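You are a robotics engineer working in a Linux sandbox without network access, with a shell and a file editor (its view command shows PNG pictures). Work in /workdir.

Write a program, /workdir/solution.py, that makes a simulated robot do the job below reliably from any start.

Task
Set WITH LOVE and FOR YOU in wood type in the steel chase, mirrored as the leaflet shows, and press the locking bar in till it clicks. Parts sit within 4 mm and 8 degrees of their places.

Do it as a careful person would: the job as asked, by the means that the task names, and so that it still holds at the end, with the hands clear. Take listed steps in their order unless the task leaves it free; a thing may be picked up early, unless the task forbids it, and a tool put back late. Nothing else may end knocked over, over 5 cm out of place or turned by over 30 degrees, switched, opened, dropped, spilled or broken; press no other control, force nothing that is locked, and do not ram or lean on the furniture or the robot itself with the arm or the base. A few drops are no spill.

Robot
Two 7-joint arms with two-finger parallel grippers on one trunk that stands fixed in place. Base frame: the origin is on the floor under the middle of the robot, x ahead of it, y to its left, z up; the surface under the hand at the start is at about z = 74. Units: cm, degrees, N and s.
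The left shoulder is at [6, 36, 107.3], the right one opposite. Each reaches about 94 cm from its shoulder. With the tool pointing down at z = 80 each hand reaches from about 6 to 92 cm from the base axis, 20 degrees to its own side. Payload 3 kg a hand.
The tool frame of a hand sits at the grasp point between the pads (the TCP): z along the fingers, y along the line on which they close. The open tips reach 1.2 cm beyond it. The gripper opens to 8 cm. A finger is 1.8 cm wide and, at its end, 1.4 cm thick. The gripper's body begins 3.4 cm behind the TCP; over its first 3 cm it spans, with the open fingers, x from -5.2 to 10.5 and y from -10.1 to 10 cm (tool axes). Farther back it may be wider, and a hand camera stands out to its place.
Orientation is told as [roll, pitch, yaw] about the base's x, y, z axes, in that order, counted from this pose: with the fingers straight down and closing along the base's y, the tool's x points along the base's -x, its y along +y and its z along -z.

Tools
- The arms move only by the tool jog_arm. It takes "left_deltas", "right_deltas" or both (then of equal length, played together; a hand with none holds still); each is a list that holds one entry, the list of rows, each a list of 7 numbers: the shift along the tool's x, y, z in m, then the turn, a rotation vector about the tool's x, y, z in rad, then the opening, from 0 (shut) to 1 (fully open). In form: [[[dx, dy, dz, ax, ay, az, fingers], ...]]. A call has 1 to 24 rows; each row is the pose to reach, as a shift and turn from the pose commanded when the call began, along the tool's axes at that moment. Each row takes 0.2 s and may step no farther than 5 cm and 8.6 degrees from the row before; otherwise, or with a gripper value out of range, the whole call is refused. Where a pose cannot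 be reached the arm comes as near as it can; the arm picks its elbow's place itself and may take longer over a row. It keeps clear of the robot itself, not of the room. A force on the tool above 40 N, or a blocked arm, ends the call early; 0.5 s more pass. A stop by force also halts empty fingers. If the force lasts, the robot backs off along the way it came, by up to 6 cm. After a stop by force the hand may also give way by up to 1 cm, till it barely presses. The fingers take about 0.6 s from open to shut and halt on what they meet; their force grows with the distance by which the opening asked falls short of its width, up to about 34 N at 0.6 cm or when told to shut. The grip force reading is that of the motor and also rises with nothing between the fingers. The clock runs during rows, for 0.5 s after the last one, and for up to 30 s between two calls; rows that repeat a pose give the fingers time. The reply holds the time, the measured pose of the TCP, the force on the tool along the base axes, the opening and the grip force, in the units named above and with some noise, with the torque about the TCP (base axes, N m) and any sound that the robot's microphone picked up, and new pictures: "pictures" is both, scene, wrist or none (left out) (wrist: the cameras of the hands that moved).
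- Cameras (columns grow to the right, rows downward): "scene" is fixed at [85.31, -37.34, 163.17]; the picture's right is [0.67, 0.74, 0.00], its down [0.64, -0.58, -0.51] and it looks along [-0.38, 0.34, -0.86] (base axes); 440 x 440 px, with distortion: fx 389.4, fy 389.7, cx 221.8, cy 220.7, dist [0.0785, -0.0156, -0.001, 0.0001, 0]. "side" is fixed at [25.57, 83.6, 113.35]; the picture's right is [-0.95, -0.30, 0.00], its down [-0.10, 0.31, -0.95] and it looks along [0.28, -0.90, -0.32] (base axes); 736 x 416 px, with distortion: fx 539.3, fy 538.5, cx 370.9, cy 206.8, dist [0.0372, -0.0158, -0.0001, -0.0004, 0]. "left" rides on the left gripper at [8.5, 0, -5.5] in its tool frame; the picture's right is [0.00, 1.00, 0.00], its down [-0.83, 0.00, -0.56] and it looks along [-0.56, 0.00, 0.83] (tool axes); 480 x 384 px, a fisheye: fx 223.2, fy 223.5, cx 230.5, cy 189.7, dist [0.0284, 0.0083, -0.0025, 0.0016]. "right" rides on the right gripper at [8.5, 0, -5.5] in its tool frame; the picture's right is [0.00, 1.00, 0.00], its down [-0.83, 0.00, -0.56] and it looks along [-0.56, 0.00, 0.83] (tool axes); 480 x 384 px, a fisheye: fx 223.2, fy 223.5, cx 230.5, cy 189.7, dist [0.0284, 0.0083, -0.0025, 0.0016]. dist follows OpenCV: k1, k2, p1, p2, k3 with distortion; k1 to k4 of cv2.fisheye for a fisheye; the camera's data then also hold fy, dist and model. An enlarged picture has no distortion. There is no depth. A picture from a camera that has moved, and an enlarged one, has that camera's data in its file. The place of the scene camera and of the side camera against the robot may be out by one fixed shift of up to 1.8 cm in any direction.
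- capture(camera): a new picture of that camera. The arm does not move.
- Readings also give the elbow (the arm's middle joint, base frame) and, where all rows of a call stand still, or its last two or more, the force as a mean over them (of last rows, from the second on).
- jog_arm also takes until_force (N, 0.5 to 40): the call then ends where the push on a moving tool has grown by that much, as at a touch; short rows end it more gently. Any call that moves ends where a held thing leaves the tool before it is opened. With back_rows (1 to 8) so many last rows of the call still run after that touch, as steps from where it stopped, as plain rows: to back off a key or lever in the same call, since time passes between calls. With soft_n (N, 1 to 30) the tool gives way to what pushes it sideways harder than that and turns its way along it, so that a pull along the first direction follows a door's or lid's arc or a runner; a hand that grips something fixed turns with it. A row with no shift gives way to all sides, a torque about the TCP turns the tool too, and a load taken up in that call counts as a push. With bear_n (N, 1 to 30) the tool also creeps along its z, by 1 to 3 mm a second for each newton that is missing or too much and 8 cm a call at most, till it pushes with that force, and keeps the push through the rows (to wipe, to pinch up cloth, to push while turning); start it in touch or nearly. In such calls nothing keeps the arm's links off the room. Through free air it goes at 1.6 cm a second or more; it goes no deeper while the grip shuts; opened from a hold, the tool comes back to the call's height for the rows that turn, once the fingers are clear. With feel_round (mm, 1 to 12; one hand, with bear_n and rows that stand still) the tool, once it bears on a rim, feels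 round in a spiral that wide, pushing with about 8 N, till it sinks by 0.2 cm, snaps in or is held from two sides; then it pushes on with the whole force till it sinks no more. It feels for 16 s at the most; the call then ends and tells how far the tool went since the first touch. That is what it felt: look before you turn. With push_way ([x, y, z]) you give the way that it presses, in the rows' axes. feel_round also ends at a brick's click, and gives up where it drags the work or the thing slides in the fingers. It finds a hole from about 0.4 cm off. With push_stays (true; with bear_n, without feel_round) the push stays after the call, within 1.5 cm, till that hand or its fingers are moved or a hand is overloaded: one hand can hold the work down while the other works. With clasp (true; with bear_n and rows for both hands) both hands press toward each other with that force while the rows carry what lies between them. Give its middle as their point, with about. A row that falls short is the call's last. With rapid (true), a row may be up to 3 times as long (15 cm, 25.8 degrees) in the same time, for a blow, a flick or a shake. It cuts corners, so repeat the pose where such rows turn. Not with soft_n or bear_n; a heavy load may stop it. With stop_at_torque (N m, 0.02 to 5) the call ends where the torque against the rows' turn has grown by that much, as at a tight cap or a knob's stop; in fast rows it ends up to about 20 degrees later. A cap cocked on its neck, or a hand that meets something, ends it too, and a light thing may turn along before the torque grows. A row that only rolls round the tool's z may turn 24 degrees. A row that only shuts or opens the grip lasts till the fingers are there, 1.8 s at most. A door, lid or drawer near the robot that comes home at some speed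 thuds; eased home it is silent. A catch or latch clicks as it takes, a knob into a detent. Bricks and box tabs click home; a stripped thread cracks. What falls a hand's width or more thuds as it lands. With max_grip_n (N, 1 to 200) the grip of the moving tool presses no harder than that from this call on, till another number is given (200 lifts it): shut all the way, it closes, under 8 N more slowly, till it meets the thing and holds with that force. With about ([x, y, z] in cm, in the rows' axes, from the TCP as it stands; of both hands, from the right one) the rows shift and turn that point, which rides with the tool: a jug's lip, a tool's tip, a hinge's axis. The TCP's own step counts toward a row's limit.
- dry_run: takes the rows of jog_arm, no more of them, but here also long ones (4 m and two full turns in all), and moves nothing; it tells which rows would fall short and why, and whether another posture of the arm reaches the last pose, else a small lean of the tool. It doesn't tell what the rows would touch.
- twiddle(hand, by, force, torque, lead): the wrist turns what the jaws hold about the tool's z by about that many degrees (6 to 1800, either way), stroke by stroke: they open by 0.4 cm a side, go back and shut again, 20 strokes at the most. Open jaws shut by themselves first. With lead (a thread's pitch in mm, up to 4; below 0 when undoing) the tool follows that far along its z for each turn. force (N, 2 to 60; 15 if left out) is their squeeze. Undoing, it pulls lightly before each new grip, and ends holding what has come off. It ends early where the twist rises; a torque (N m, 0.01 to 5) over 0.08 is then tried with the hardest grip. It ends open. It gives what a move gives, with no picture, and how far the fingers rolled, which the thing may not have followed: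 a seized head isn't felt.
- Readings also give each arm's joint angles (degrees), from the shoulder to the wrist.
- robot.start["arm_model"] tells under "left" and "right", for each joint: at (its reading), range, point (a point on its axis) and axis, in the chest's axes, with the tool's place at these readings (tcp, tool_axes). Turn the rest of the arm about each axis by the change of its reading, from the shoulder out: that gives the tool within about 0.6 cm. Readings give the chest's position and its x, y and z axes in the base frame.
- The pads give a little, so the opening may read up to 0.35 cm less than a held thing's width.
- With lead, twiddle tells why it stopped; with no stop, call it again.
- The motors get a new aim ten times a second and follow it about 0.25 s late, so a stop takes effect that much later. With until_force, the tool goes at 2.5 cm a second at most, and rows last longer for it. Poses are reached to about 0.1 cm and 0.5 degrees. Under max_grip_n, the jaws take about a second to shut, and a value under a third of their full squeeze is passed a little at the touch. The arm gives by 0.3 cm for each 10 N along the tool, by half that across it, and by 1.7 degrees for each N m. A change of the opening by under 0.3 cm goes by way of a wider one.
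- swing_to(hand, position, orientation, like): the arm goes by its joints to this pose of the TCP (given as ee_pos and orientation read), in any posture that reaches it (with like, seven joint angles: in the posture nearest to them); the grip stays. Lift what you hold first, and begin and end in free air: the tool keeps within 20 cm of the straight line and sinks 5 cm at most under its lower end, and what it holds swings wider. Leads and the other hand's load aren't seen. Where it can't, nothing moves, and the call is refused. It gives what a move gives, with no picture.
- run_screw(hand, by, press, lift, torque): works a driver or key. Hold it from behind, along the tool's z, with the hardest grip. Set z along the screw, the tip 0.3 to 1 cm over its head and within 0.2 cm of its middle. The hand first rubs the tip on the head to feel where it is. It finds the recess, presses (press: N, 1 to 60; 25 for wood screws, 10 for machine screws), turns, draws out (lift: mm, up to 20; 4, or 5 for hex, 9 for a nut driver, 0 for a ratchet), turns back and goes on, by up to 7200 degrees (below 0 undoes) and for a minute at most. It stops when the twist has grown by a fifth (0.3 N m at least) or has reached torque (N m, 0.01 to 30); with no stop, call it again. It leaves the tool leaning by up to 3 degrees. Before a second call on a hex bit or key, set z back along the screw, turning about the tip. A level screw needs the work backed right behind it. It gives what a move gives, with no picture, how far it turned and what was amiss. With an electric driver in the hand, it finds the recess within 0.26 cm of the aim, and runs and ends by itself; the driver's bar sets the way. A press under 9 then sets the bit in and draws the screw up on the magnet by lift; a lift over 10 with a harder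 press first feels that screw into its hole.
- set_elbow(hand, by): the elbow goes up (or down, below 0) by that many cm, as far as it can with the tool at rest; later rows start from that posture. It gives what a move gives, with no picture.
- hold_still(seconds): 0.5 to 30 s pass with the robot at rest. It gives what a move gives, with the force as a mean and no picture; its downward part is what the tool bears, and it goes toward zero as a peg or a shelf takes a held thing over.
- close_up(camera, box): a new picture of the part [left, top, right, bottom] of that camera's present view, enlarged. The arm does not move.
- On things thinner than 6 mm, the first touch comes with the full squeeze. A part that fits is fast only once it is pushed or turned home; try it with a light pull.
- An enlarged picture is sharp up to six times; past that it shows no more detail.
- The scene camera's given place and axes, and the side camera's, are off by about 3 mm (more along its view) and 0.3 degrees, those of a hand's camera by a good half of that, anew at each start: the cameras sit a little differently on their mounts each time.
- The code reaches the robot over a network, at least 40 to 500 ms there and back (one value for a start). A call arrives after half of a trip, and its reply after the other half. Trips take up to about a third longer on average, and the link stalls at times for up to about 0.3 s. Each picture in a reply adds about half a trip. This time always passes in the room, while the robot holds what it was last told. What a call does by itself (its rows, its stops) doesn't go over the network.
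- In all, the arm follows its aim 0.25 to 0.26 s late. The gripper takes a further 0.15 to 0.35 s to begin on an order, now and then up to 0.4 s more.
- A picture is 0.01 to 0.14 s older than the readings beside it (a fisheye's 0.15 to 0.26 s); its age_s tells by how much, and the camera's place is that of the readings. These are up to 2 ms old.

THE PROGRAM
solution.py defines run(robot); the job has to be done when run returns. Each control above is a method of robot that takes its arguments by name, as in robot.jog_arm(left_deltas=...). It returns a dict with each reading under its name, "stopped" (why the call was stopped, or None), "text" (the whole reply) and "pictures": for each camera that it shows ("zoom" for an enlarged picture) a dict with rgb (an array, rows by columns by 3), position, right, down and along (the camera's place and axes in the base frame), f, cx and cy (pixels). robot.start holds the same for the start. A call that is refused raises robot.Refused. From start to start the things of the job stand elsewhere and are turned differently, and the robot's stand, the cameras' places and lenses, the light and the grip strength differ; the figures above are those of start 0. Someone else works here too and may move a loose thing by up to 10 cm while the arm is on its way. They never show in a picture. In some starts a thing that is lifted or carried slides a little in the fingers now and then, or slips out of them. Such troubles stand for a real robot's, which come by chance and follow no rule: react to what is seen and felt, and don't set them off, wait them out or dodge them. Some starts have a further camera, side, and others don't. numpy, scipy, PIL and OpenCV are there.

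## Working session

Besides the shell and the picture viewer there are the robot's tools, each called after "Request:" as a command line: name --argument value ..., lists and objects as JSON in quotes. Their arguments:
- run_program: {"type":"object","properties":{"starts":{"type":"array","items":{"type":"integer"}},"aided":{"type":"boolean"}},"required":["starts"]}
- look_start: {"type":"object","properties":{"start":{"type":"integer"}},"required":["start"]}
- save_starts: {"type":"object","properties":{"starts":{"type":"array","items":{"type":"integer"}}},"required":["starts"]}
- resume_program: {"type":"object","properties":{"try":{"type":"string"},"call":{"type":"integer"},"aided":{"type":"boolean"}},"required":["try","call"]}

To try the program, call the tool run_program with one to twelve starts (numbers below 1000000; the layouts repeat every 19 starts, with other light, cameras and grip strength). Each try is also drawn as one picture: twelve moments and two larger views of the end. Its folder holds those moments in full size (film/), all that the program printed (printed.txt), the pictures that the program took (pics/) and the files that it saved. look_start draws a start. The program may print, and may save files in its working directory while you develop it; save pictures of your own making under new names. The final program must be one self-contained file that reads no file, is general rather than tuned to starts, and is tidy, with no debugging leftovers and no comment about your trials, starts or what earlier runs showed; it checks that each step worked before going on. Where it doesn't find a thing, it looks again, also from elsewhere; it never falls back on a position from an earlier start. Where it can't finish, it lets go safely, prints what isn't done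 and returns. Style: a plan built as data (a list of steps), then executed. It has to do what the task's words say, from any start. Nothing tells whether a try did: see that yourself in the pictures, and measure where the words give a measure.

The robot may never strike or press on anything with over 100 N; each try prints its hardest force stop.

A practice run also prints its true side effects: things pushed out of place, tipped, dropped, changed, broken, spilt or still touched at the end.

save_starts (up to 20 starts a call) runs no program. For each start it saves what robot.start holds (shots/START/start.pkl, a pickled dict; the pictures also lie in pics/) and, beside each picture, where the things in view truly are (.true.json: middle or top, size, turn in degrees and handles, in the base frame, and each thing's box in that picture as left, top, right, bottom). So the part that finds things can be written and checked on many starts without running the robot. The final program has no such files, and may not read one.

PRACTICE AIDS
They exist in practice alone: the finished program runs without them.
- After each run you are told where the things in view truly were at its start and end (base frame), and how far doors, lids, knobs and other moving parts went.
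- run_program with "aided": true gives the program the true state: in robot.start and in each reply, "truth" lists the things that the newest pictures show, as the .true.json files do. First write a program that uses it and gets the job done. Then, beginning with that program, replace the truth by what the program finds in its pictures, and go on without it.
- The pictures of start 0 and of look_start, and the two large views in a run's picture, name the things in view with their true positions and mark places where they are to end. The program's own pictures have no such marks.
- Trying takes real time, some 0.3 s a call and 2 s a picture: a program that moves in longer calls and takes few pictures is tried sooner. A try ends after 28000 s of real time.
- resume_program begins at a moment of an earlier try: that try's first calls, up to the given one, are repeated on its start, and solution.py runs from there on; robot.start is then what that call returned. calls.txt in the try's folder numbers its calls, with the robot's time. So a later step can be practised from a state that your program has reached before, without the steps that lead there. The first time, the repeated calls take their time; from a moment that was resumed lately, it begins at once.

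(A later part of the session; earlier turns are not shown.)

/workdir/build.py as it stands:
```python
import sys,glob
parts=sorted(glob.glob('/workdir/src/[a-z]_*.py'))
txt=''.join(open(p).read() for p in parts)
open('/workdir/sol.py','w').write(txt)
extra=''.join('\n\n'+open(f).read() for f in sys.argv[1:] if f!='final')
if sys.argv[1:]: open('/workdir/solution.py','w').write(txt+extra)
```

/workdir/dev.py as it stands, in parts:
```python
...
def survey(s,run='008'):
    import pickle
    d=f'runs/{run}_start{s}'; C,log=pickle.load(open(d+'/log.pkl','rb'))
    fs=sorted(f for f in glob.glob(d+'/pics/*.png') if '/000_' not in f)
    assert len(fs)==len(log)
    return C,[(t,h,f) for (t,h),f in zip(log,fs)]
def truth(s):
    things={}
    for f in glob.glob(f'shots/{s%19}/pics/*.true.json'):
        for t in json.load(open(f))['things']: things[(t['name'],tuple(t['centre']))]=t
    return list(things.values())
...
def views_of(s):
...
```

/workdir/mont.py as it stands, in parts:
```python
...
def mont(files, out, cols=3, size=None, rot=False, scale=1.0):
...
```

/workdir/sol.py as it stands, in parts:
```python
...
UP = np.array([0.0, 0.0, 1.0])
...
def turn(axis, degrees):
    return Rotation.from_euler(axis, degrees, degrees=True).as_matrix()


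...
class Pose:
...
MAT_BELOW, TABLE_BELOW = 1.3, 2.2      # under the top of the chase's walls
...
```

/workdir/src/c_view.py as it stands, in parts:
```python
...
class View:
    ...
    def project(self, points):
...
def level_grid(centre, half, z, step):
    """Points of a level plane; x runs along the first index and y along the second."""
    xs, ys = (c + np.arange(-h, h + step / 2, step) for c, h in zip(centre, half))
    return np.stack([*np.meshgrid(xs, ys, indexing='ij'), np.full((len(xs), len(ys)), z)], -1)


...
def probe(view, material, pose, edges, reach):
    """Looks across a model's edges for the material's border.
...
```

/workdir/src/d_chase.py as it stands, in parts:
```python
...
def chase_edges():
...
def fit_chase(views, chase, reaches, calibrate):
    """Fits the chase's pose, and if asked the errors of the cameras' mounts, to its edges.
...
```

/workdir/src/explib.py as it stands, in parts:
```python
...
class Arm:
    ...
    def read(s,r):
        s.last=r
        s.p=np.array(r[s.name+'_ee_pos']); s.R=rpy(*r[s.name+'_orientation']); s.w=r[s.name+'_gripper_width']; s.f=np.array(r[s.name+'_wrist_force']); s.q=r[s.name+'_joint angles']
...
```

```bash
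cd /workdir; cat src/a_base.py src/b_const.py src/c_view.py src/d_chase.py
```

```text
import itertools
from dataclasses import dataclass, field

import cv2
import numpy as np
from scipy.ndimage import map_coordinates
from scipy.optimize import least_squares
from scipy.spatial.transform import Rotation

UP = np.array([0.0, 0.0, 1.0])
DOWNWARD = np.diag([-1.0, 1.0, -1.0])  # the tool's axes at orientation [0, 0, 0]


class Trouble(Exception):
    """A step did not work out; the text says how."""


def turn(axis, degrees):
    return Rotation.from_euler(axis, degrees, degrees=True).as_matrix()


def from_rotvec(vector):
    return Rotation.from_rotvec(vector).as_matrix()


def to_rotvec(matrix):
    return Rotation.from_matrix(matrix).as_rotvec()


def angle_between(a, b):
    """The turn in degrees that takes one set of axes to the other."""
    return np.degrees(np.arccos(np.clip((np.sum(a * b) - 1) / 2, -1, 1)))


def wrap(degrees):
    return (degrees + 180) % 360 - 180


def heading(vector):
    return np.degrees(np.arctan2(vector[1], vector[0]))


def unit(vector):
    return vector / np.linalg.norm(vector, axis=-1, keepdims=True)


def tool_axes(yaw, lean=0.0):
    """Fingers down at this yaw; a lean above zero raises the hand's camera."""
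    return turn('z', yaw) @ DOWNWARD @ turn('y', lean)


@dataclass
class Pose:
    p: np.ndarray
    R: np.ndarray = field(default_factory=lambda: np.eye(3))

    def __matmul__(self, other):
        return Pose(self.p + self.R @ other.p, self.R @ other.R)

    def inverse(self):
        return Pose(-self.R.T @ self.p, self.R.T)

    def out(self, points):
        """Points of this frame, told in the outer frame."""
        return np.asarray(points, float) @ self.R.T + self.p

    def into(self, points):
        """Points of the outer frame, told in this frame."""
        return (np.asarray(points, float) - self.p) @ self.R

    def shifted(self, by):
        return Pose(self.p + by, self.R)

    def raised(self, by):
        return self.shifted(UP * by)

    def backed(self, by):
        """A tool pose drawn back along its fingers."""
        return self.shifted(-self.R[:, 2] * by)


def box_corners(half):
    return np.array(list(itertools.product((-1, 1), repeat=3))) * half


# ---------------------------------------------------------------- the hand and the parts, in cm

TIP = 1.2            # the fingertips reach this far beyond the TCP
FINGER_WIDTH = 1.8
FINGER_THICKNESS = 1.4
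FULL_OPENING = 8.0

# The chase's frame: origin in the middle, level with the top of its walls; x across the lines.
CHASE_INSIDE = np.array([4.41, 9.26])  # half sides
CHASE_WALL = 1.2
CHASE_DEPTH = 1.0
NOTCH_X, NOTCH_HALF, NOTCH_DEPTH = -0.94, 0.84, 0.72
MAT_BELOW, TABLE_BELOW = 1.3, 2.2      # under the top of the chase's walls


# ---------------------------------------------------------------- pictures

@dataclass
class Eye:
    """What has been learnt about a hand's camera."""
    mount: Pose                      # as given, in the tool's frame
    error: Pose = field(default_factory=lambda: Pose(np.zeros(3)))
    tint: np.ndarray = field(default_factory=lambda: np.zeros(3))  # log colour of the mat


def camera_pose(picture):
    axes = np.stack([picture['right'], picture['down'], picture['along']], axis=1)
    return Pose(np.array(picture['position'], float), Rotation.from_matrix(axes).as_matrix())


class View:
    """A picture of a hand's camera, with its geometry and its colour maps."""

    def __init__(self, picture, eye, opening):
        self.rgb = np.asarray(picture['rgb'])
        self.eye, self.opening = eye, opening
        self.given = camera_pose(picture)
        self.focal = np.array([picture['f'], picture.get('fy', picture['f'])])
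        self.centre = np.array([picture['cx'], picture['cy']])
        self.fisheye = picture['dist'] if picture.get('model') == 'fisheye' else None
        self.size = np.array(self.rgb.shape[1::-1])
        self.maps = {}

    @property
    def pose(self):
        return self.given @ self.eye.error

    @property
    def tool(self):
        return self.given @ self.eye.mount.inverse()

    def project(self, points):
        local = self.pose.into(points)
        across, depth = local[..., :2], local[..., 2:]
        if self.fisheye is None:
            return self.centre + self.focal * across / np.maximum(depth, 1e-3)
        radius = np.linalg.norm(across, axis=-1, keepdims=True) + 1e-9
        angle = np.arctan2(radius, depth)
        bent = angle * np.polyval([*self.fisheye[::-1], 1], angle ** 2)
        return self.centre + self.focal * across * bent / radius

    def shows(self, points, radius=0.0):
        """Whether balls round these points lie in the picture, clear of the hand."""
        points = np.asarray(points, float)
        pixels = self.project(points)
        distance = np.linalg.norm(points - self.pose.p, axis=-1)
        rim = (radius * self.focal[0] / distance)[..., None] + 2
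        inside = np.all((pixels > rim) & (pixels < self.size - rim), axis=-1)
        if self.fisheye is not None:
            inside &= np.linalg.norm(pixels - self.centre, axis=-1) < 1.1 * self.focal[0]
        lens = self.eye.mount.p
        ray = self.tool.into(points) - lens
        share = (lens[0] - FINGER_WIDTH / 2) / np.maximum(-ray[..., 0], 1e-6)
        crossing = lens + ray * share[..., None]
        margin = radius * share + 0.1
        by_finger = (crossing[..., 2] < TIP + 1.5 * margin) & (
            np.abs(crossing[..., 1]) > self.opening / 2 - margin)
        by_palm = crossing[..., 2] < -2.0 + margin
        return inside & ~((share < 1) & (by_finger | by_palm))

    def sample(self, image, points):
        """Values of an image of this view at a two-dimensional array of points."""
        pixels = self.project(points).astype(np.float32)
        return cv2.remap(image, pixels[..., 0], pixels[..., 1], cv2.INTER_LINEAR,
                         borderMode=cv2.BORDER_REPLICATE)

    def map(self, name):
        """How much each pixel looks like this material, from 0 to 1 ('dark' is unbounded)."""
        if name not in self.maps:
            smooth = cv2.GaussianBlur(self.rgb.astype(np.float32), (0, 0), 0.7)
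            logs = np.log(smooth + 6) - self.eye.tint.astype(np.float32)
            red, yellow = logs[..., 0] - logs[..., 1], logs[..., 1] - logs[..., 2]
            dark = -logs.mean(axis=2)
            if name == 'dark':
                self.maps[name] = dark
            else:
                margins = MATERIALS[name](red, yellow, dark)
                self.maps[name] = np.clip(0.5 + np.min(margins, axis=0), 0, 1)
        return self.maps[name]


# Each material as margins that are all above zero where a pixel has its colour. red and yellow
# are log(R/G) and log(G/B), dark is minus the log brightness, all counted from the mat's colour.
MATERIALS = {
    'wood': lambda red, yellow, dark: (4 * (red + yellow - 0.25), 6 * (yellow - 0.8 * red + 0.02),
                                       10 * (red - 0.02), 3 * (1.7 - dark)),
    'brown': lambda red, yellow, dark: (5 * (red - 0.17), 6 * (0.8 * red - yellow - 0.02),
                                        8 * (yellow - 0.04), 3 * (0.8 - red)),
    'red': lambda red, yellow, dark: (3 * (red - 0.6), 3 * (red - 2.5 * yellow - 0.3)),
    'green': lambda red, yellow, dark: (6 * (-red - 0.2),),
    'ink': lambda red, yellow, dark: (3 * (dark - 0.45), 4 * (0.25 - red - yellow)),
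}


def level_grid(centre, half, z, step):
    """Points of a level plane; x runs along the first index and y along the second."""
    xs, ys = (c + np.arange(-h, h + step / 2, step) for c, h in zip(centre, half))
    return np.stack([*np.meshgrid(xs, ys, indexing='ij'), np.full((len(xs), len(ys)), z)], -1)


def patches(mask, grid):
    """The points of a grid, grouped by the connected parts of a mask."""
    count, labels = cv2.connectedComponents(mask.astype(np.uint8))
    return [grid[labels == k] for k in range(1, count)]


def morph(mask, operation, width):
    disc = cv2.getStructuringElement(cv2.MORPH_ELLIPSE, (width, width))
    return cv2.morphologyEx(mask.astype(np.uint8), operation, disc) > 0


def bounding_rectangle(points):
    """Middle, sides (the longer first) and heading of the longer side of level points."""
    middle, sides, angle = cv2.minAreaRect(points[:, :2].astype(np.float32))
    if sides[0] < sides[1]:
        sides, angle = sides[::-1], angle + 90
    return np.array([*middle, points[0, 2]]), np.array(sides), angle


# ---------------------------------------------------------------- fitting models to edges

def edge(start, end, out, facing, spacing, trim=0.08):
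    """Rows of point, tangent, the way out of the material, and two ways that face the viewer."""
    start, end = np.array(start, float), np.array(end, float)
    count = max(1, round(np.linalg.norm(end - start) / spacing))
    shares = trim + (1 - 2 * trim) * (np.arange(count) + 0.5) / count
    return [[start + s * (end - start), unit(end - start), out, *facing] for s in shares]


def box_edges(half, spacing):
    """Edges of a box; each counts where it is a part of the outline."""
    rows, axes = [], np.eye(3)
    for a, b, c in itertools.permutations(range(3)):
        for seen, hidden in itertools.product((axes[a], -axes[a]), (axes[b], -axes[b])):
            middle, span = (seen + hidden) * half, axes[c] * half
            rows += edge(middle - span, middle + span, hidden, (seen, -hidden), spacing)
    return np.array(rows, float)


def probe(view, material, pose, edges, reach):
    """Looks across a model's edges for the material's border.

    Gives the edge points, the directions looked along and how far off the border was found."""
    points = pose.out(edges[:, 0])
    tangent, out, first, second = (edges[:, k] @ pose.R.T for k in range(1, 5))
    sight = unit(view.pose.p - points)
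    used = (np.sum(first * sight, 1) > 0.02) & (np.sum(second * sight, 1) > 0)
    used &= view.shows(points)
    points, across = points[used], unit(np.cross(tangent[used], sight[used]))
    if not len(points):
        return points, across, np.zeros(0)
    across *= np.where(np.sum(across * out[used], 1) < 0, -1, 1)[:, None]
    pixel = np.linalg.norm(view.pose.p - pose.p) / view.focal[0]
    step = max(0.6 * pixel, reach / 20)
    offsets = step * np.arange(-int(reach / step) - 3, int(reach / step) + 4)
    values = view.sample(view.map(material), points[:, None] + offsets[:, None] * across[:, None])
    drop, offsets = values[:, :-4] - values[:, 4:], offsets[2:-2]
    best = np.argmax(drop / (1 + (offsets / reach) ** 2), axis=1)
    peak = drop[np.arange(len(best)), best]
    near = np.abs(np.arange(len(offsets)) - best[:, None]) <= 3
    weights = near * np.maximum(drop - 0.5 * peak[:, None], 0) + 1e-9
    found = peak > (0.1 if material == 'dark' else 0.25)
    return points[found], across[found], (weights @ offsets / weights.sum(1))[found]


def robust_solve(rows, gaps, prior_rows, prior_gaps, scale):
    """Least squares in which far-off edge points count little. Priors come ready weighted."""
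    step = np.zeros(prior_rows.shape[1])
    for widen in (3, 1.5, 1):
        weights = 1 / (1 + ((gaps - rows @ step) / (scale * widen)) ** 2) / (3 * scale) ** 2
        step = np.linalg.solve(rows.T @ (rows * weights[:, None]) + prior_rows.T @ prior_rows,
                               rows.T @ (gaps * weights) + prior_rows.T @ prior_gaps)
    return step


def motion_rows(points, across, centre):
    return np.hstack([across, np.cross(points - centre, across)])


def moved(pose, step):
    return Pose(pose.p + step[:3], from_rotvec(step[3:6]) @ pose.R)


# ---------------------------------------------------------------- the chase

def chase_edges():
    (ix, iy), rows = CHASE_INSIDE, []
    ox, oy = CHASE_INSIDE + CHASE_WALL
    floor, x, y = -CHASE_DEPTH * UP, np.eye(3)[0], np.eye(3)[1]
    for s in (1, -1):
        rows += edge((s * ox, -oy, 0), (s * ox, oy, 0), s * x, (UP, -s * x), 0.6)
        rows += edge((-ox, s * oy, 0), (ox, s * oy, 0), s * y, (UP, -s * y), 0.3)
        inner = [((s * ix, 1 - iy, 0), (s * ix, iy - 1, 0), -s * x, 0.6),
                 ((0.7 - ix, s * iy, 0), (NOTCH_X - NOTCH_HALF, s * iy, 0), -s * y, 0.3),
                 ((NOTCH_X + NOTCH_HALF, s * iy, 0), (ix - 0.7, s * iy, 0), -s * y, 0.3)]
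        for start, end, out, spacing in inner:
            rows += edge(start, end, out, (UP, -out), spacing)
            rows += edge(start + floor, end + floor, out, (UP, out), spacing)
    return np.array(rows, float)


def spot_chase(view, z):
    """A rough pose of the chase, a dark frame of known size, or None."""
    step = 0.25
    grid = level_grid((55, 0), (34, 40), z, step)
    light = np.log(view.sample(view.rgb, grid).mean(axis=2, dtype=np.float32) + 10)
    window = level_grid((0, 0), (10, 13), 0, step)
    best, pose = 0.4, None
    for yaw in range(-30, 31, 3):
        local = np.abs(window @ turn('z', yaw))[..., :2]
        off_wall = np.max(local - CHASE_INSIDE - CHASE_WALL / 2, axis=-1)
        pattern = np.where(np.abs(off_wall) < CHASE_WALL / 2, -3.0, 1.0 * (np.abs(off_wall) < 2.4))
        scores = cv2.matchTemplate(light, pattern.astype(np.float32), cv2.TM_CCOEFF_NORMED)
        if scores.max() > best:
            corner = np.array(np.unravel_index(scores.argmax(), scores.shape))
            middle = tuple(corner + np.array(window.shape[:2]) // 2)
            best, pose = scores.max(), Pose(grid[middle], turn('z', yaw))
    return pose


def fit_chase(views, chase, reaches, calibrate):
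    """Fits the chase's pose, and if asked the errors of the cameras' mounts, to its edges.

    Gives the pose and the typical distance of the edges from where the model has them."""
    edges = chase_edges()
    eyes = list({id(view.eye): view.eye for view in views}.values()) if calibrate else []
    for reach in reaches:
        rows, gaps = [], []
        for view in views:
            points, across, found = probe(view, 'dark', chase, edges, reach)
            camera = view.pose
            own = -motion_rows(camera.into(points), across @ camera.R, 0)
            rows.append(np.hstack([motion_rows(points, across, chase.p)]
                                  + [own * (eye is view.eye) for eye in eyes]))
            gaps.append(found)
        rows, gaps = np.vstack(rows), np.concatenate(gaps)
        spread = [1, 1, 1 if calibrate else 0.01, 1e-5, 1e-5, 0.1]
        spread += [0.2, 0.2, 0.3, 0.003, 0.003, 0.003] * len(eyes)
        errors = [np.r_[eye.error.p, to_rotvec(eye.error.R)] for eye in eyes]
        pull = -np.concatenate([np.zeros(6), *errors])
        step = robust_solve(rows, gaps, np.diag(1 / np.array(spread)), pull / spread, reach / 6)
        chase = moved(chase, step)
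        for k, eye in enumerate(eyes, 1):
            eye.error = eye.error @ Pose(step[6 * k:6 * k + 3], from_rotvec(step[6 * k + 3:6 * k + 6]))
    return chase, np.median(np.abs(gaps)) if len(gaps) > 40 else np.inf


def mat_colour(view, chase):
    """The log colour of the mat round the chase."""
    grid = level_grid(chase.p[:2], CHASE_INSIDE + 5, chase.p[2] - MAT_BELOW, 0.5)
    clear = np.any(np.abs(chase.into(grid))[..., :2] > CHASE_INSIDE + 3, axis=-1) & view.shows(grid)
    return np.median(np.log(view.sample(view.rgb, grid)[clear] + 6.0), axis=0)
```

```bash
cd /workdir; cat dev.py src/explib.py src/e5.py t5.py mont.py
```

```text
import json, cv2, numpy as np, glob, sys
sys.path.insert(0,'src')
from explib import proj, rpy, tool
from mont import mont
def load(f):
    c=json.load(open(f.replace('.png','.json')))
    for k in ('position','right','down','along','dist'):
        if k in c: c[k]=np.array(c[k],float)
    c['rgb']=cv2.imread(f)[:,:,::-1].copy()
    return c
def rect(c,x0,x1,y0,y1,z,s):
    # picture as seen from robot: up=+x, left=+y
    X,Y=np.meshgrid(np.arange(x1,x0,-1/s),np.arange(y1,y0,-1/s),indexing='ij')
    uv=proj(c,np.stack([X.ravel(),Y.ravel(),np.full(X.size,z)],1)).reshape(X.shape+(2,)).astype(np.float32)
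    return cv2.remap(c['rgb'],uv[...,0],uv[...,1],cv2.INTER_LINEAR)
def ray(c,u,v):
    d=c['right']*(u-c['cx'])/c['f']+c['down']*(v-c['cy'])/c.get('fy',c['f'])+c['along']; return d/np.linalg.norm(d)
def tri(obs):
    A=np.zeros((3,3));b=np.zeros(3)
    for c,u,v in obs:
        d=ray(c,u,v); M=np.eye(3)-np.outer(d,d); A+=M; b+=M@c['position']
    return np.linalg.solve(A,b)
def survey(s,run='008'):
    import pickle
    d=f'runs/{run}_start{s}'; C,log=pickle.load(open(d+'/log.pkl','rb'))
    fs=sorted(f for f in glob.glob(d+'/pics/*.png') if '/000_' not in f)
    assert len(fs)==len(log)
    return C,[(t,h,f) for (t,h),f in zip(log,fs)]
def truth(s):
    things={}
    for f in glob.glob(f'shots/{s%19}/pics/*.true.json'):
        for t in json.load(open(f))['things']: things[(t['name'],tuple(t['centre']))]=t
    return list(things.values())
def eyes_of(s):
    import pickle, sol
    d=pickle.load(open(f'shots/{s%19}/start.pkl','rb'))
    return {h:sol.Eye(sol.Pose(np.array(d[h+'_ee_pos']),rpy(*d[h+'_orientation'])).inverse()@sol.camera_pose(d['pictures'][h])) for h in ('left','right')}
def views_of(s):
    import sol
    C,L=survey(s); E=eyes_of(s)
    V=[]
    for t,h,f in L:
        v=sol.View(load(f),E[h],8.0); v.tag=t; v.hand=h; v.file=f; V.append(v)
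    ch=sol.spot_chase(V[0],76.2)
    for h in E: E[h].tint=sol.mat_colour([v for v in V if v.hand==h and v.tag=='S1f'][0],ch)
    ch,q=sol.fit_chase([v for v in V if v.tag[0]=='C'],ch,(0.8,0.5,0.3,0.2,0.12,0.1,0.1),True)
    return V,ch,q,E
import numpy as np, pickle, cv2, time
from scipy.spatial.transform import Rotation as Rot
R0=np.diag([-1.,1.,-1.])
def rpy(r,p,y): return Rot.from_euler('xyz',[r,p,y],degrees=True).as_matrix()@R0
def tool(yaw,lean=0.,side=0.):
    return rpy(0,0,yaw)@Rot.from_euler('y',lean,degrees=True).as_matrix()@Rot.from_euler('x',side,degrees=True).as_matrix()
class Arm:
    def __init__(s,robot,name):
        s.robot=robot; s.name=name; s.read(robot.start); s.cp=s.p.copy(); s.cR=s.R.copy(); s.open=min(1.0,s.w/8)
    def read(s,r):
        s.last=r
        s.p=np.array(r[s.name+'_ee_pos']); s.R=rpy(*r[s.name+'_orientation']); s.w=r[s.name+'_gripper_width']; s.f=np.array(r[s.name+'_wrist_force']); s.q=r[s.name+'_joint angles']
    def go(s,p=None,R=None,opening=None,step=4.0,ang=8.0,hold=0,**kw):
        p=s.cp if p is None else np.array(p,float); R=s.cR if R is None else R
        o=s.open if opening is None else opening/8
        while True:
            d=s.cR.T@(p-s.cp); rv=Rot.from_matrix(s.cR.T@R).as_rotvec()
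            n=max(1,int(np.ceil(max(np.linalg.norm(d)/step,np.degrees(np.linalg.norm(rv))/ang))))
            m=min(n,24-hold)
            rows=[list(d*k/n/100)+list(rv*k/n)+[o] for k in range(1,m+1)]
            rows+= [rows[-1]]*hold
            r=s.robot.jog_arm(**{s.name+'_deltas':[[[float(v) for v in x] for x in rows]]},**kw)
            s.read(r); s.open=o
            if r['stopped']:
                print('STOP',r['stopped']); s.cp=s.p.copy(); s.cR=s.R.copy(); return r
            s.cp=s.cp+s.cR@d*m/n; s.cR=s.cR@Rot.from_rotvec(rv*m/n).as_matrix()
            if m==n: return r
    def err(s):
        return np.round(s.p-s.cp,2), np.round(np.degrees(Rot.from_matrix(s.R@s.cR.T).as_rotvec()),2)
    def cam(s):
        c=s.robot.start['pictures'][s.name]
        Rs=rpy(*s.robot.start[s.name+'_orientation']); ps=np.array(s.robot.start[s.name+'_ee_pos'])
        M=s.R@Rs.T
        d=dict(c); d['position']=s.p+M@(c['position']-ps)
        for k in ('right','down','along'): d[k]=M@c[k]
        return d
    def zoom(s,pt,half):
        c=s.cam(); pt=np.array(pt,float); v=pt-c['position']; dist=np.linalg.norm(v); v/=dist
        u=proj(c,pt[None])[0]; h=half/dist*c['f']
        box=[int(max(0,u[0]-h)),int(max(0,u[1]-h)),int(min(480,u[0]+h)),int(min(384,u[1]+h))]
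        r=s.robot.close_up(camera=s.name,box=box); s.read(r) if s.name+'_ee_pos' in r else None
        return r
def proj(c,P):
    v=np.atleast_2d(P)-c['position']; x=v@c['right']; y=v@c['down']; z=v@c['along']
    if c.get('model')=='fisheye':
        r=np.hypot(x,y)+1e-12; t=np.arctan2(r,z); k=c['dist']; td=t*(1+k[0]*t**2+k[1]*t**4+k[2]*t**6+k[3]*t**8)
        return np.stack([c['cx']+c['f']*td*x/r,c['cy']+c['fy']*td*y/r],-1)
    x=x/z;y=y/z
    if c.get('model')=='radial':
        k=c['dist']; r2=x*x+y*y; g=1+k[0]*r2+k[1]*r2*r2
        x,y=x*g+2*k[2]*x*y+k[3]*(r2+2*x*x),y*g+k[2]*(r2+2*y*y)+2*k[3]*x*y
    return np.stack([c['cx']+c['f']*x,c['cy']+c.get('fy',c['f'])*y],-1)
def fixed_zoom(robot,name,pt,half):
    c=robot.start['pictures'][name]; pt=np.array(pt,float); u=proj(c,pt[None])[0]; h=half/np.linalg.norm(pt-c['position'])*c['f']; H,W=c['rgb'].shape[:2]
    return robot.close_up(camera=name,box=[int(max(0,u[0]-h)),int(max(0,u[1]-h)),int(min(W,u[0]+h)),int(min(H,u[1]+h))])
def plan_view(c,x0,x1,y0,y1,z,s):
    X,Y=np.meshgrid(np.arange(x0,x1,1/s),np.arange(y0,y1,1/s),indexing='ij')
    uv=proj(c,np.stack([X.ravel(),Y.ravel(),np.full(X.size,z)],1)).reshape(X.shape+(2,)).astype(np.float32)
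    return cv2.remap(c['rgb'],uv[...,0],uv[...,1],cv2.INTER_LINEAR)
def find_chase(c):
    s=4; im=np.log(plan_view(c,25,85,-35,35,76.2,s).mean(2).astype(np.float32)+10)
    X,Y=np.meshgrid(np.arange(-7.5,7.51,1/s),np.arange(-12.5,12.51,1/s),indexing='ij')
    d=np.maximum(abs(X)-5.0,abs(Y)-9.87); t=(abs(d)>0.6).astype(np.float32)
    sc=cv2.matchTemplate(im,t,cv2.TM_CCOEFF_NORMED); i,j=np.unravel_index(sc.argmax(),sc.shape)
    return np.array([25+i/s+7.5,-35+j/s+12.5,76.2]),sc.max()
def blobs(c,C,sg):
    s=5; im=plan_view(c,C[0]-27,C[0]+17,C[1]-50,C[1]+50,75.8,s).astype(np.float32)+4
    l=np.log(im); mat=np.median(l[50:180,120:380].reshape(-1,3),0); l-=mat
    gb=l[...,1]-l[...,2]; rg=l[...,0]-l[...,1]
    m=((gb+rg>0.3)&(gb>0.9*rg-0.03)&(rg>0.03)).astype(np.uint8)
    m=cv2.morphologyEx(cv2.morphologyEx(m,cv2.MORPH_CLOSE,np.ones((5,5))),cv2.MORPH_OPEN,np.ones((4,4)))
    n,lab,st,cen=cv2.connectedComponentsWithStats(m)
    P=[np.array([C[0]-27+cen[k,1]/s,C[1]-50+cen[k,0]/s,75.8]) for k in range(1,n) if st[k,4]>30]
    return [p for p in P if (p[1]-C[1])*sg>-1.5]
def run(robot):
    log=[]
    L=Arm(robot,'left'); R=Arm(robot,'right')
    L.go([38,42,102],tool(0))
    R.go([42,-5,103],tool(0)); r=robot.capture(camera='right'); log.append(('overview','right'))
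    C,sc=find_chase(r['pictures']['right']); print(C,sc)
    for A,sg in ((R,-1),(L,1)):
        pts=None
        for tag,p,yaw,lean in (('S1',[-16,20,22],0,0),('S3',[-5,32,22],90,0),('S2',[4,22,22],170,0),('C1',[0,0,12],175,0),('C2',[0,0,14],90,0),('C3',[8,0,17],10,-30),('C4',[-2,0,11],10,15)):
            A.go(C+np.array(p)*[1,sg,1],tool(-sg*yaw,lean),step=4.5,ang=8.4,hold=1)
            if tag[0]=='S':
                r=robot.capture(camera=A.name); log.append((tag+'f',A.name)); c=r['pictures'][A.name]
                if pts is None: pts=blobs(c,C,sg); print(A.name,len(pts))
                U=proj(c,np.array(pts)); rad=2.6*c['f']/np.linalg.norm(np.array(pts)-c['position'],axis=1); left=list(range(len(pts)))
                while left:
                    left.sort(key=lambda k:U[k,0]); g=[left[0]]
                    for k in sorted(left[1:],key=lambda k:np.linalg.norm(U[k]-U[g[0]])):
                        h=g+[k]
                        if ((U[h]+rad[h,None]).max(0)-(U[h]-rad[h,None]).min(0)).max()<95: g=h
                    lo=(U[g]-rad[g,None]).min(0); hi=(U[g]+rad[g,None]).max(0); m=(lo+hi)/2; h=max(40,(hi-lo).max()/2)
                    box=[int(max(0,m[0]-h)),int(max(0,m[1]-h)),int(min(480,m[0]+h)),int(min(384,m[1]+h))]
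                    if box[2]-box[0]>20 and box[3]-box[1]>20: robot.close_up(camera=A.name,box=box); log.append((tag,A.name))
                    left=[k for k in left if k not in g]
            if tag[0]=='C' or tag=='S2':
                c=A.cam(); U=proj(c,C+np.array([[a*6.2,b*11,0] for a in (-1,0,1) for b in (-1,0,1)])); lo=np.maximum(U.min(0),0); hi=np.minimum(U.max(0),[480,384])
                robot.close_up(camera=A.name,box=[int(v) for v in (*lo,*hi)]); log.append(('C'+tag,A.name))
        A.go([38,42*sg,102],tool(0),step=4.5,ang=8.4)
    pickle.dump((C,log),open('log.pkl','wb'))
from dev import *
import sol,time
np.set_printoptions(precision=3,suppress=True,linewidth=200)
for s in range(10):
    t=time.time(); V,ch,q,E=views_of(s)
    print(s,ch.p,round(sol.heading(ch.R[:,0]),2),round(q,4),[(e.error.p,np.degrees(sol.to_rotvec(e.error.R))) for e in E.values()],round(time.time()-t,1))
    # residual per edge class
    ed=sol.chase_edges(); out={}
    for v in V:
        if v.tag[0]!='C': continue
        P,A,g=sol.probe(v,'dark',ch,ed,0.12); L=ch.into(P)
        for l,gg,a in zip(L,g,A):
            ax=0 if abs(a@ch.R[:,0])>abs(a@ch.R[:,1]) else 1
            k=('xy'[ax],'out' if abs(l[ax])>sol.CHASE_INSIDE[ax]+.5 else 'in','bot' if l[2]<-.5 else 'top'); out.setdefault(k,[]).append(gg)
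    print('   ',{'-'.join(k):round(float(np.median(v)),3) for k,v in sorted(out.items())}, E['left'].tint,E['right'].tint)
import sys, cv2, numpy as np
def mont(files, out, cols=3, size=None, rot=False, scale=1.0):
    ims=[cv2.imread(f) if isinstance(f,str) else f for f in files]
    if rot: ims=[i[::-1,::-1] for i in ims]
    if scale!=1: ims=[cv2.resize(i,None,fx=scale,fy=scale,interpolation=cv2.INTER_CUBIC if scale>1 else cv2.INTER_AREA) for i in ims]
    h=max(i.shape[0] for i in ims); w=max(i.shape[1] for i in ims)
    rows=(len(ims)+cols-1)//cols
    M=np.zeros((rows*h,cols*w,3),np.uint8)
    for k,i in enumerate(ims):
        M[k//cols*h:k//cols*h+i.shape[0],k%cols*w:k%cols*w+i.shape[1]]=i
    cv2.imwrite(out,M)
if __name__=='__main__':
    out=sys.argv[1]; cols=int(sys.argv[2]); scale=float(sys.argv[3]); rot=int(sys.argv[4])
    mont(sys.argv[5:],out,cols,rot=rot,scale=scale)
```

View /workdir/start0/pics/000_scene.png

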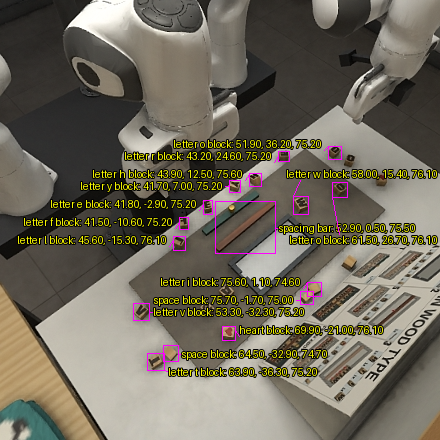

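```bash
cd /workdir; python3 -c "
from dev import *
C,L=survey(0)
print([(t,h[0]) for t,h,f in L])
fs=[f for t,h,f in L if h=='right']
mont(fs,'w/m.png',6,scale=0.6)
print(len(fs))
for t in truth(0): print(t)
" | cut -c1-400
```

```text
[('overview', 'r'), ('S1f', 'r'), ('S1', 'r'), ('S1', 'r'), ('S1', 'r'), ('S1', 'r'), ('S1', 'r'), ('S1', 'r'), ('S3f', 'r'), ('S3', 'r'), ('S3', 'r'), ('S3', 'r'), ('S3', 'r'), ('S3', 'r'), ('S3', 'r'), ('S2f', 'r'), ('S2', 'r'), ('S2', 'r'), ('S2', 'r'), ('S2', 'r'), ('S2', 'r'), ('S2', 'r'), ('S2', 'r'), ('CS2', 'r'), ('CC1', 'r'), ('CC2', 'r'), ('CC3', 'r'), ('CC4', 'r'), ('S1f', 'l'), ('S1', 
28
{'name': 'spacing bar', 'centre': [52.9, 0.5, 75.5], 'size': [19.9, 1.6, 1.2], 'yaw': -89.0, 'tilt': 0, 'foot_top_z': [74.9, 76.1], 'box': [11, 74, 104, 109]}
{'name': 'letter w block', 'centre': [58.0, 15.4, 76.1], 'size': [3.2, 2.5, 2.3], 'yaw': -18.0, 'tilt': 0, 'foot_top_z': [74.9, 77.2], 'box': [120, 96, 145, 127]}
{'name': 'letter i block', 'centre': [75.6, 1.1, 74.6], 'size': [1.3, 2.5, 2.3], 'yaw': 73.0, 'tilt': 90, 'foot_top_z': [74.0, 75.3], 'box': [85, 194, 98, 209]}
{'name': 'letter t block', 'centre': [63.9, -36.3, 75.2], 'size': [2.0, 2.5, 2.3], 'yaw': 170.0, 'tilt': 0, 'foot_top_z': [74.0, 76.3], 'box': [-32, 155, -20, 169]}
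{'name': 'letter h block', 'centre': [43.9, 12.5, 75.6], 'size': [2.2, 2.5, 2.3], 'yaw': 82.0, 'tilt': 27, 'foot_top_z': [74.0, 77.2], 'box': [88, 3, 120, 36]}
{'name': 'space block', 'centre': [64.5, -32.9, 74.7], 'size': [1.4, 2.5, 2.0], 'yaw': -151.0, 'tilt': 90, 'foot_top_z': [74.0, 75.4], 'box': [-24, 156, -12, 170]}
{'name': 'letter l block', 'centre': [45.6, -15.3, 76.1], 'size': [1.9, 2.5, 2.3], 'yaw': 113.0, 'tilt': 0, 'foot_top_z': [74.9, 77.2], 'box': [-23, 56, 2, 87]}
{'name': 'letter o block', 'centre': [51.9, 36.2, 75.2], 'size': [2.2, 2.5, 2.3], 'yaw': -180.0, 'tilt': 0, 'foot_top_z': [74.0, 76.3], 'box': [267, 55, 292, 73]}
{'name': 'letter v block', 'centre': [53.3, -32.3, 75.2], 'size': [2.2, 2.5, 2.3], 'yaw': 10.0, 'tilt': 0, 'foot_top_z': [74.0, 76.3]}
{'name': 'letter e block', 'centre': [41.8, -2.9, 75.2], 'size': [1.9, 2.5, 2.3], 'yaw': -118.0, 'tilt': 0, 'foot_top_z': [74.0, 76.3], 'box': [12, 14, 44, 50]}
{'name': 'heart block', 'centre': [69.9, -21.0, 76.1], 'size': [2.1, 2.5, 2.3], 'yaw': -51.0, 'tilt': 0, 'foot_top_z': [74.9, 77.2], 'box': [5, 174, 19, 191]}
{'name': 'letter f block', 'centre': [41.5, -10.6, 75.2], 'size': [1.9, 2.5, 2.3], 'yaw': 56.0, 'tilt': 0, 'foot_top_z': [74.0, 76.3], 'box': [-14, 25, 16, 62]}
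{'name': 'letter o block', 'centre': [61.5, 26.7, 76.1], 'size': [2.2, 2.5, 2.3], 'yaw': 82.0, 'tilt': 0, 'foot_top_z': [74.9, 77.2], 'box': [200, 120, 218, 142]}
{'name': 'letter r block', 'centre': [43.2, 24.6, 75.2], 'size': [2.1, 2.5, 2.3], 'yaw': -40.0, 'tilt': 0, 'foot_top_z': [74.0, 76.3], 'box': [173, -14, 205, 14]}
{'name': 'space block', 'centre': [75.7, -1.7, 75.0], 'size': [1.4, 2.5, 2.0], 'yaw': 177.0, 'tilt': 0, 'foot_top_z': [74.0, 76.0], 'box': [73, 197, 86, 208]}
{'name': 'letter y block', 'centre': [41.7, 7.0, 75.2], 'size': [2.1, 2.5, 2.3], 'yaw': -62.0, 'tilt': 0, 'foot_top_z': [74.0, 76.3], 'box': [54, -5, 93, 32]}
```

View /workdir/w/m.png

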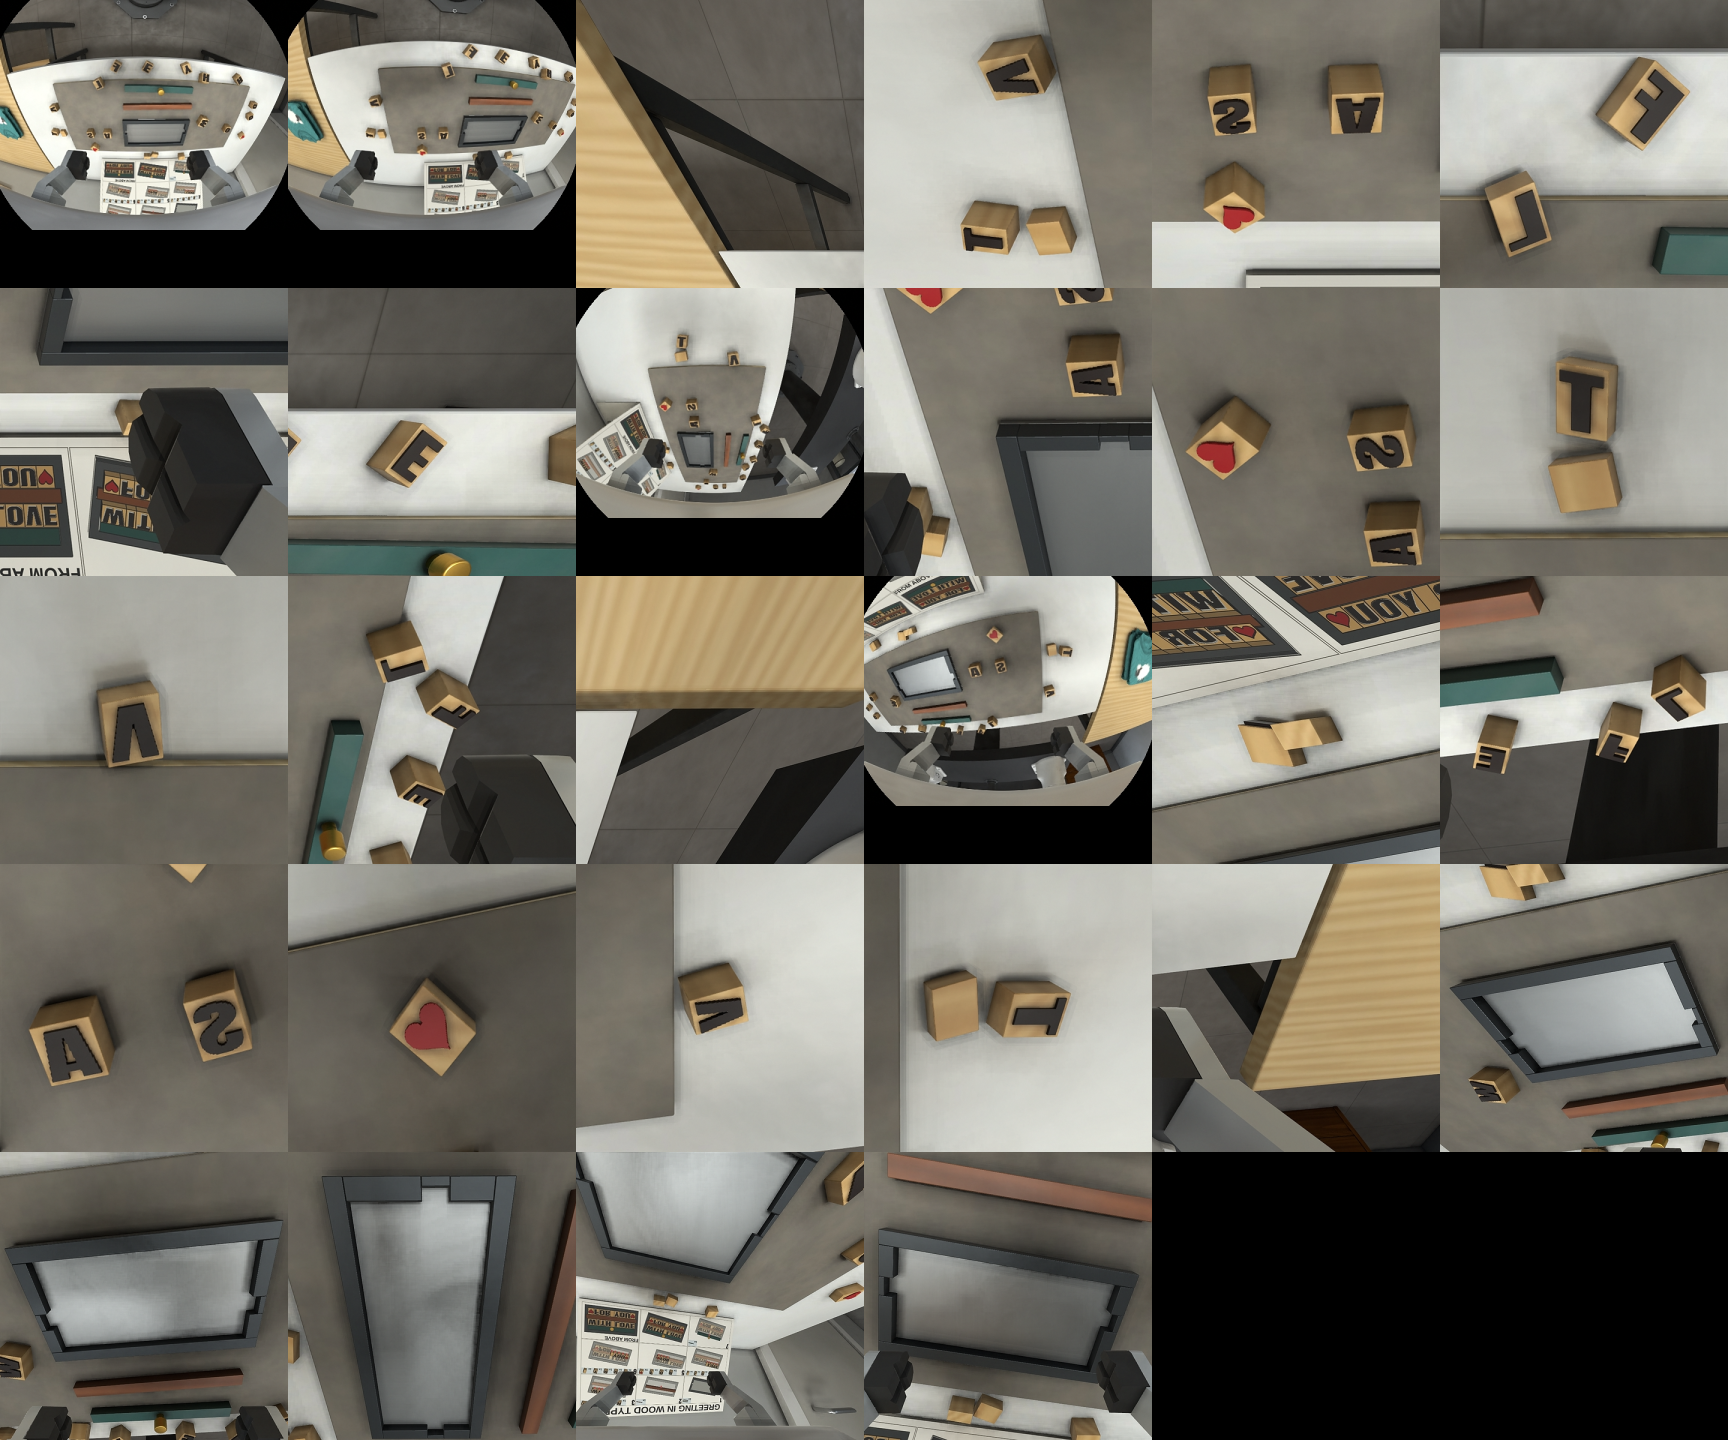

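```bash
cd /workdir; python3 - <<'E'
import re
s=open('src/d_chase.py').read()
s=s.replace("grid = level_grid((55, 0), (34, 40), z, step)","grid = level_grid((55, 0), (34, 40), z - MAT_BELOW / 2, step)")
s=s.replace("Pose(grid[middle], turn('z', yaw))","Pose(grid[middle] + UP * MAT_BELOW / 2, turn('z', yaw))")
open('src/d_chase.py','w').write(s)
s=open('dev.py').read()
s=s.replace("    ch,q=sol.fit_chase([v for v in V if v.tag[0]=='C'],ch,(0.8,0.5,0.3,0.2,0.12,0.1,0.1),True)","    CV=[v for v in V if v.tag[0]=='C']\n    ch,q=sol.fit_chase(CV,ch,(0.8,0.6),False)\n    ch,q=sol.fit_chase(CV,ch,(0.6,0.5,0.3,0.2,0.12,0.1,0.1),True)")
s+='''
def overlay(v,pose,edges,mat,reach=0.15,k=2):
    import sol
    im=cv2.resize(v.rgb[:,:,::-1],None,fx=k,fy=k,interpolation=cv2.INTER_CUBIC)
    P,A,g=sol.probe(v,mat,pose,edges,reach)
    for p,a,d in zip(P,A,g):
        u=(v.project(p)+.5)*k-.5; w=(v.project(p+a*d)+.5)*k-.5
        cv2.circle(im,tuple(np.round(u).astype(int)),1,(0,255,0),-1); cv2.circle(im,tuple(np.round(w).astype(int)),1,(0,0,255),-1)
    return im
'''
open('dev.py','w').write(s)
E
python3 build.py; python3 t5.py; python3 -c "
from dev import *; import sol
V,ch,q,E=views_of(0)
mont([overlay(v,ch,sol.chase_edges(),'dark',k=2) for v in V if v.tag in('CC1','CC2') and v.hand=='right'],'w/m.png',2)"
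```

```text
0 [63.286  0.536 76.414] -0.11 0.0249 [(array([-0.018, -0.022,  0.145]), array([-0.165,  0.094,  0.082])), (array([ 0.023, -0.023,  0.341]), array([-0.045,  0.009,  0.199]))] 10.0
    {'x-in-bot': -0.019, 'x-in-top': -0.01, 'x-out-top': -0.002, 'y-in-bot': -0.013, 'y-in-top': -0.048, 'y-out-top': -0.007} [4.852 4.754 4.644] [4.949 4.89  4.787]
1 [48.286 -9.523 76.401] 0.06 0.028 [(array([-0.183,  0.094, -0.19 ]), array([ 0.161,  0.07 , -0.122])), (array([0.093, 0.361, 0.005]), array([0.08 , 0.067, 0.04 ]))] 7.0
    {'x-in-bot': -0.014, 'x-in-top': -0.023, 'x-out-top': 0.007, 'y-in-bot': -0.021, 'y-in-top': -0.066, 'y-out-top': -0.005} [5.004 4.898 4.736] [4.736 4.644 4.489]
2 [53.29  -4.513 76.355] 0.01 0.0252 [(array([ 0.088,  0.055, -0.205]), array([-0.078,  0.165, -0.171])), (array([0.023, 0.146, 0.074]), array([-0.138,  0.059, -0.026]))] 2.0
    {'x-in-bot': -0.022, 'x-in-top': -0.022, 'x-out-top': -0.007, 'y-in-bot': -0.014, 'y-in-top': -0.065, 'y-out-top': -0.008} [4.97  4.883 4.727] [4.89  4.787 4.605]
3 [48.344  0.515 76.379] -0.0 0.0289 [(array([ 0.046, -0.066,  0.409]), array([-0.02 , -0.121,  0.024])), (array([ 0.233, -0.162,  0.1  ]), array([-0.11 , -0.239,  0.1  ]))] 2.0
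    {'x-in-bot': -0.031, 'x-in-top': -0.015, 'x-out-top': -0.014, 'y-in-bot': -0.019, 'y-in-top': -0.043, 'y-out-top': -0.008} [4.82  4.745 4.635] [4.727 4.682 4.575]
4 [58.31  -4.493 76.274] -0.16 0.0248 [(array([-0.217,  0.108,  0.077]), array([-0.099,  0.315,  0.1  ])), (array([ 0.037,  0.129, -0.279]), array([-0.113, -0.151,  0.428]))] 3.0
    {'x-in-bot': -0.018, 'x-in-top': -0.015, 'x-out-top': -0.004, 'y-in-bot': -0.023, 'y-in-top': -0.085, 'y-out-top': -0.011} [5.011 4.942 4.852] [5.03  4.997 4.927]
5 [63.3    0.462 76.349] -0.05 0.0265 [(array([-0.001,  0.202, -0.062]), array([0.057, 0.042, 0.197])), (array([ 0.166, -0.149, -0.054]), array([ 0.025, -0.074,  0.037]))] 2.3
    {'x-in-bot': -0.009, 'x-in-top': -0.015, 'x-out-top': 0.006, 'y-in-bot': -0.019, 'y-in-top': -0.063, 'y-out-top': -0.013} [4.736 4.673 4.625] [4.787 4.736 4.7  ]
6 [48.307  0.516 76.376] 0.04 0.0211 [(array([ 0.036,  0.186, -0.107]), array([-0.095,  0.146,  0.205])), (array([ 0.025,  0.216, -0.041]), array([ 0.098, -0.027, -0.202]))] 2.2
    {'x-in-bot': -0.015, 'x-in-top': -0.021, 'x-out-top': -0.01, 'y-in-bot': -0.024, 'y-in-top': -0.059, 'y-out-top': -0.005} [5.118 5.024 4.942] [4.99  4.927 4.86 ]
7 [63.29   0.472 76.332] 0.06 0.0254 [(array([ 0.35 , -0.092, -0.229]), array([-0.003,  0.452, -0.17 ])), (array([ 0.092, -0.1  ,  0.114]), array([ 0.088, -0.197,  0.086]))] 2.0
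    {'x-in-bot': -0.018, 'x-in-top': -0.012, 'x-out-top': -0.004, 'y-in-bot': -0.015, 'y-in-top': -0.084, 'y-out-top': -0.006} [5.056 4.977 4.89 ] [4.787 4.682 4.543]
8 [53.334 -9.489 76.418] -0.07 0.0212 [(array([-0.123, -0.06 ,  0.111]), array([-0.073,  0.251,  0.152])), (array([-0.006, -0.086, -0.018]), array([ 0.071, -0.045, -0.015]))] 2.3
    {'x-in-bot': -0.01, 'x-in-top': -0.011, 'x-out-top': 0.008, 'y-in-bot': -0.012, 'y-in-top': -0.074, 'y-out-top': -0.011} [4.942 4.868 4.762] [4.934 4.883 4.787]
9 [53.347  0.531 76.298] -0.02 0.0256 [(array([-0.008,  0.031, -0.103]), array([-0.093,  0.037,  0.103])), (array([-0.084, -0.072,  0.141]), array([-0.255,  0.008, -0.042]))] 3.0
    {'x-in-bot': -0.02, 'x-in-top': -0.024, 'x-out-top': -0.002, 'y-in-bot': -0.053, 'y-in-top': -0.052, 'y-out-top': -0.007} [4.86  4.754 4.625] [5.011 4.875 4.727]
```

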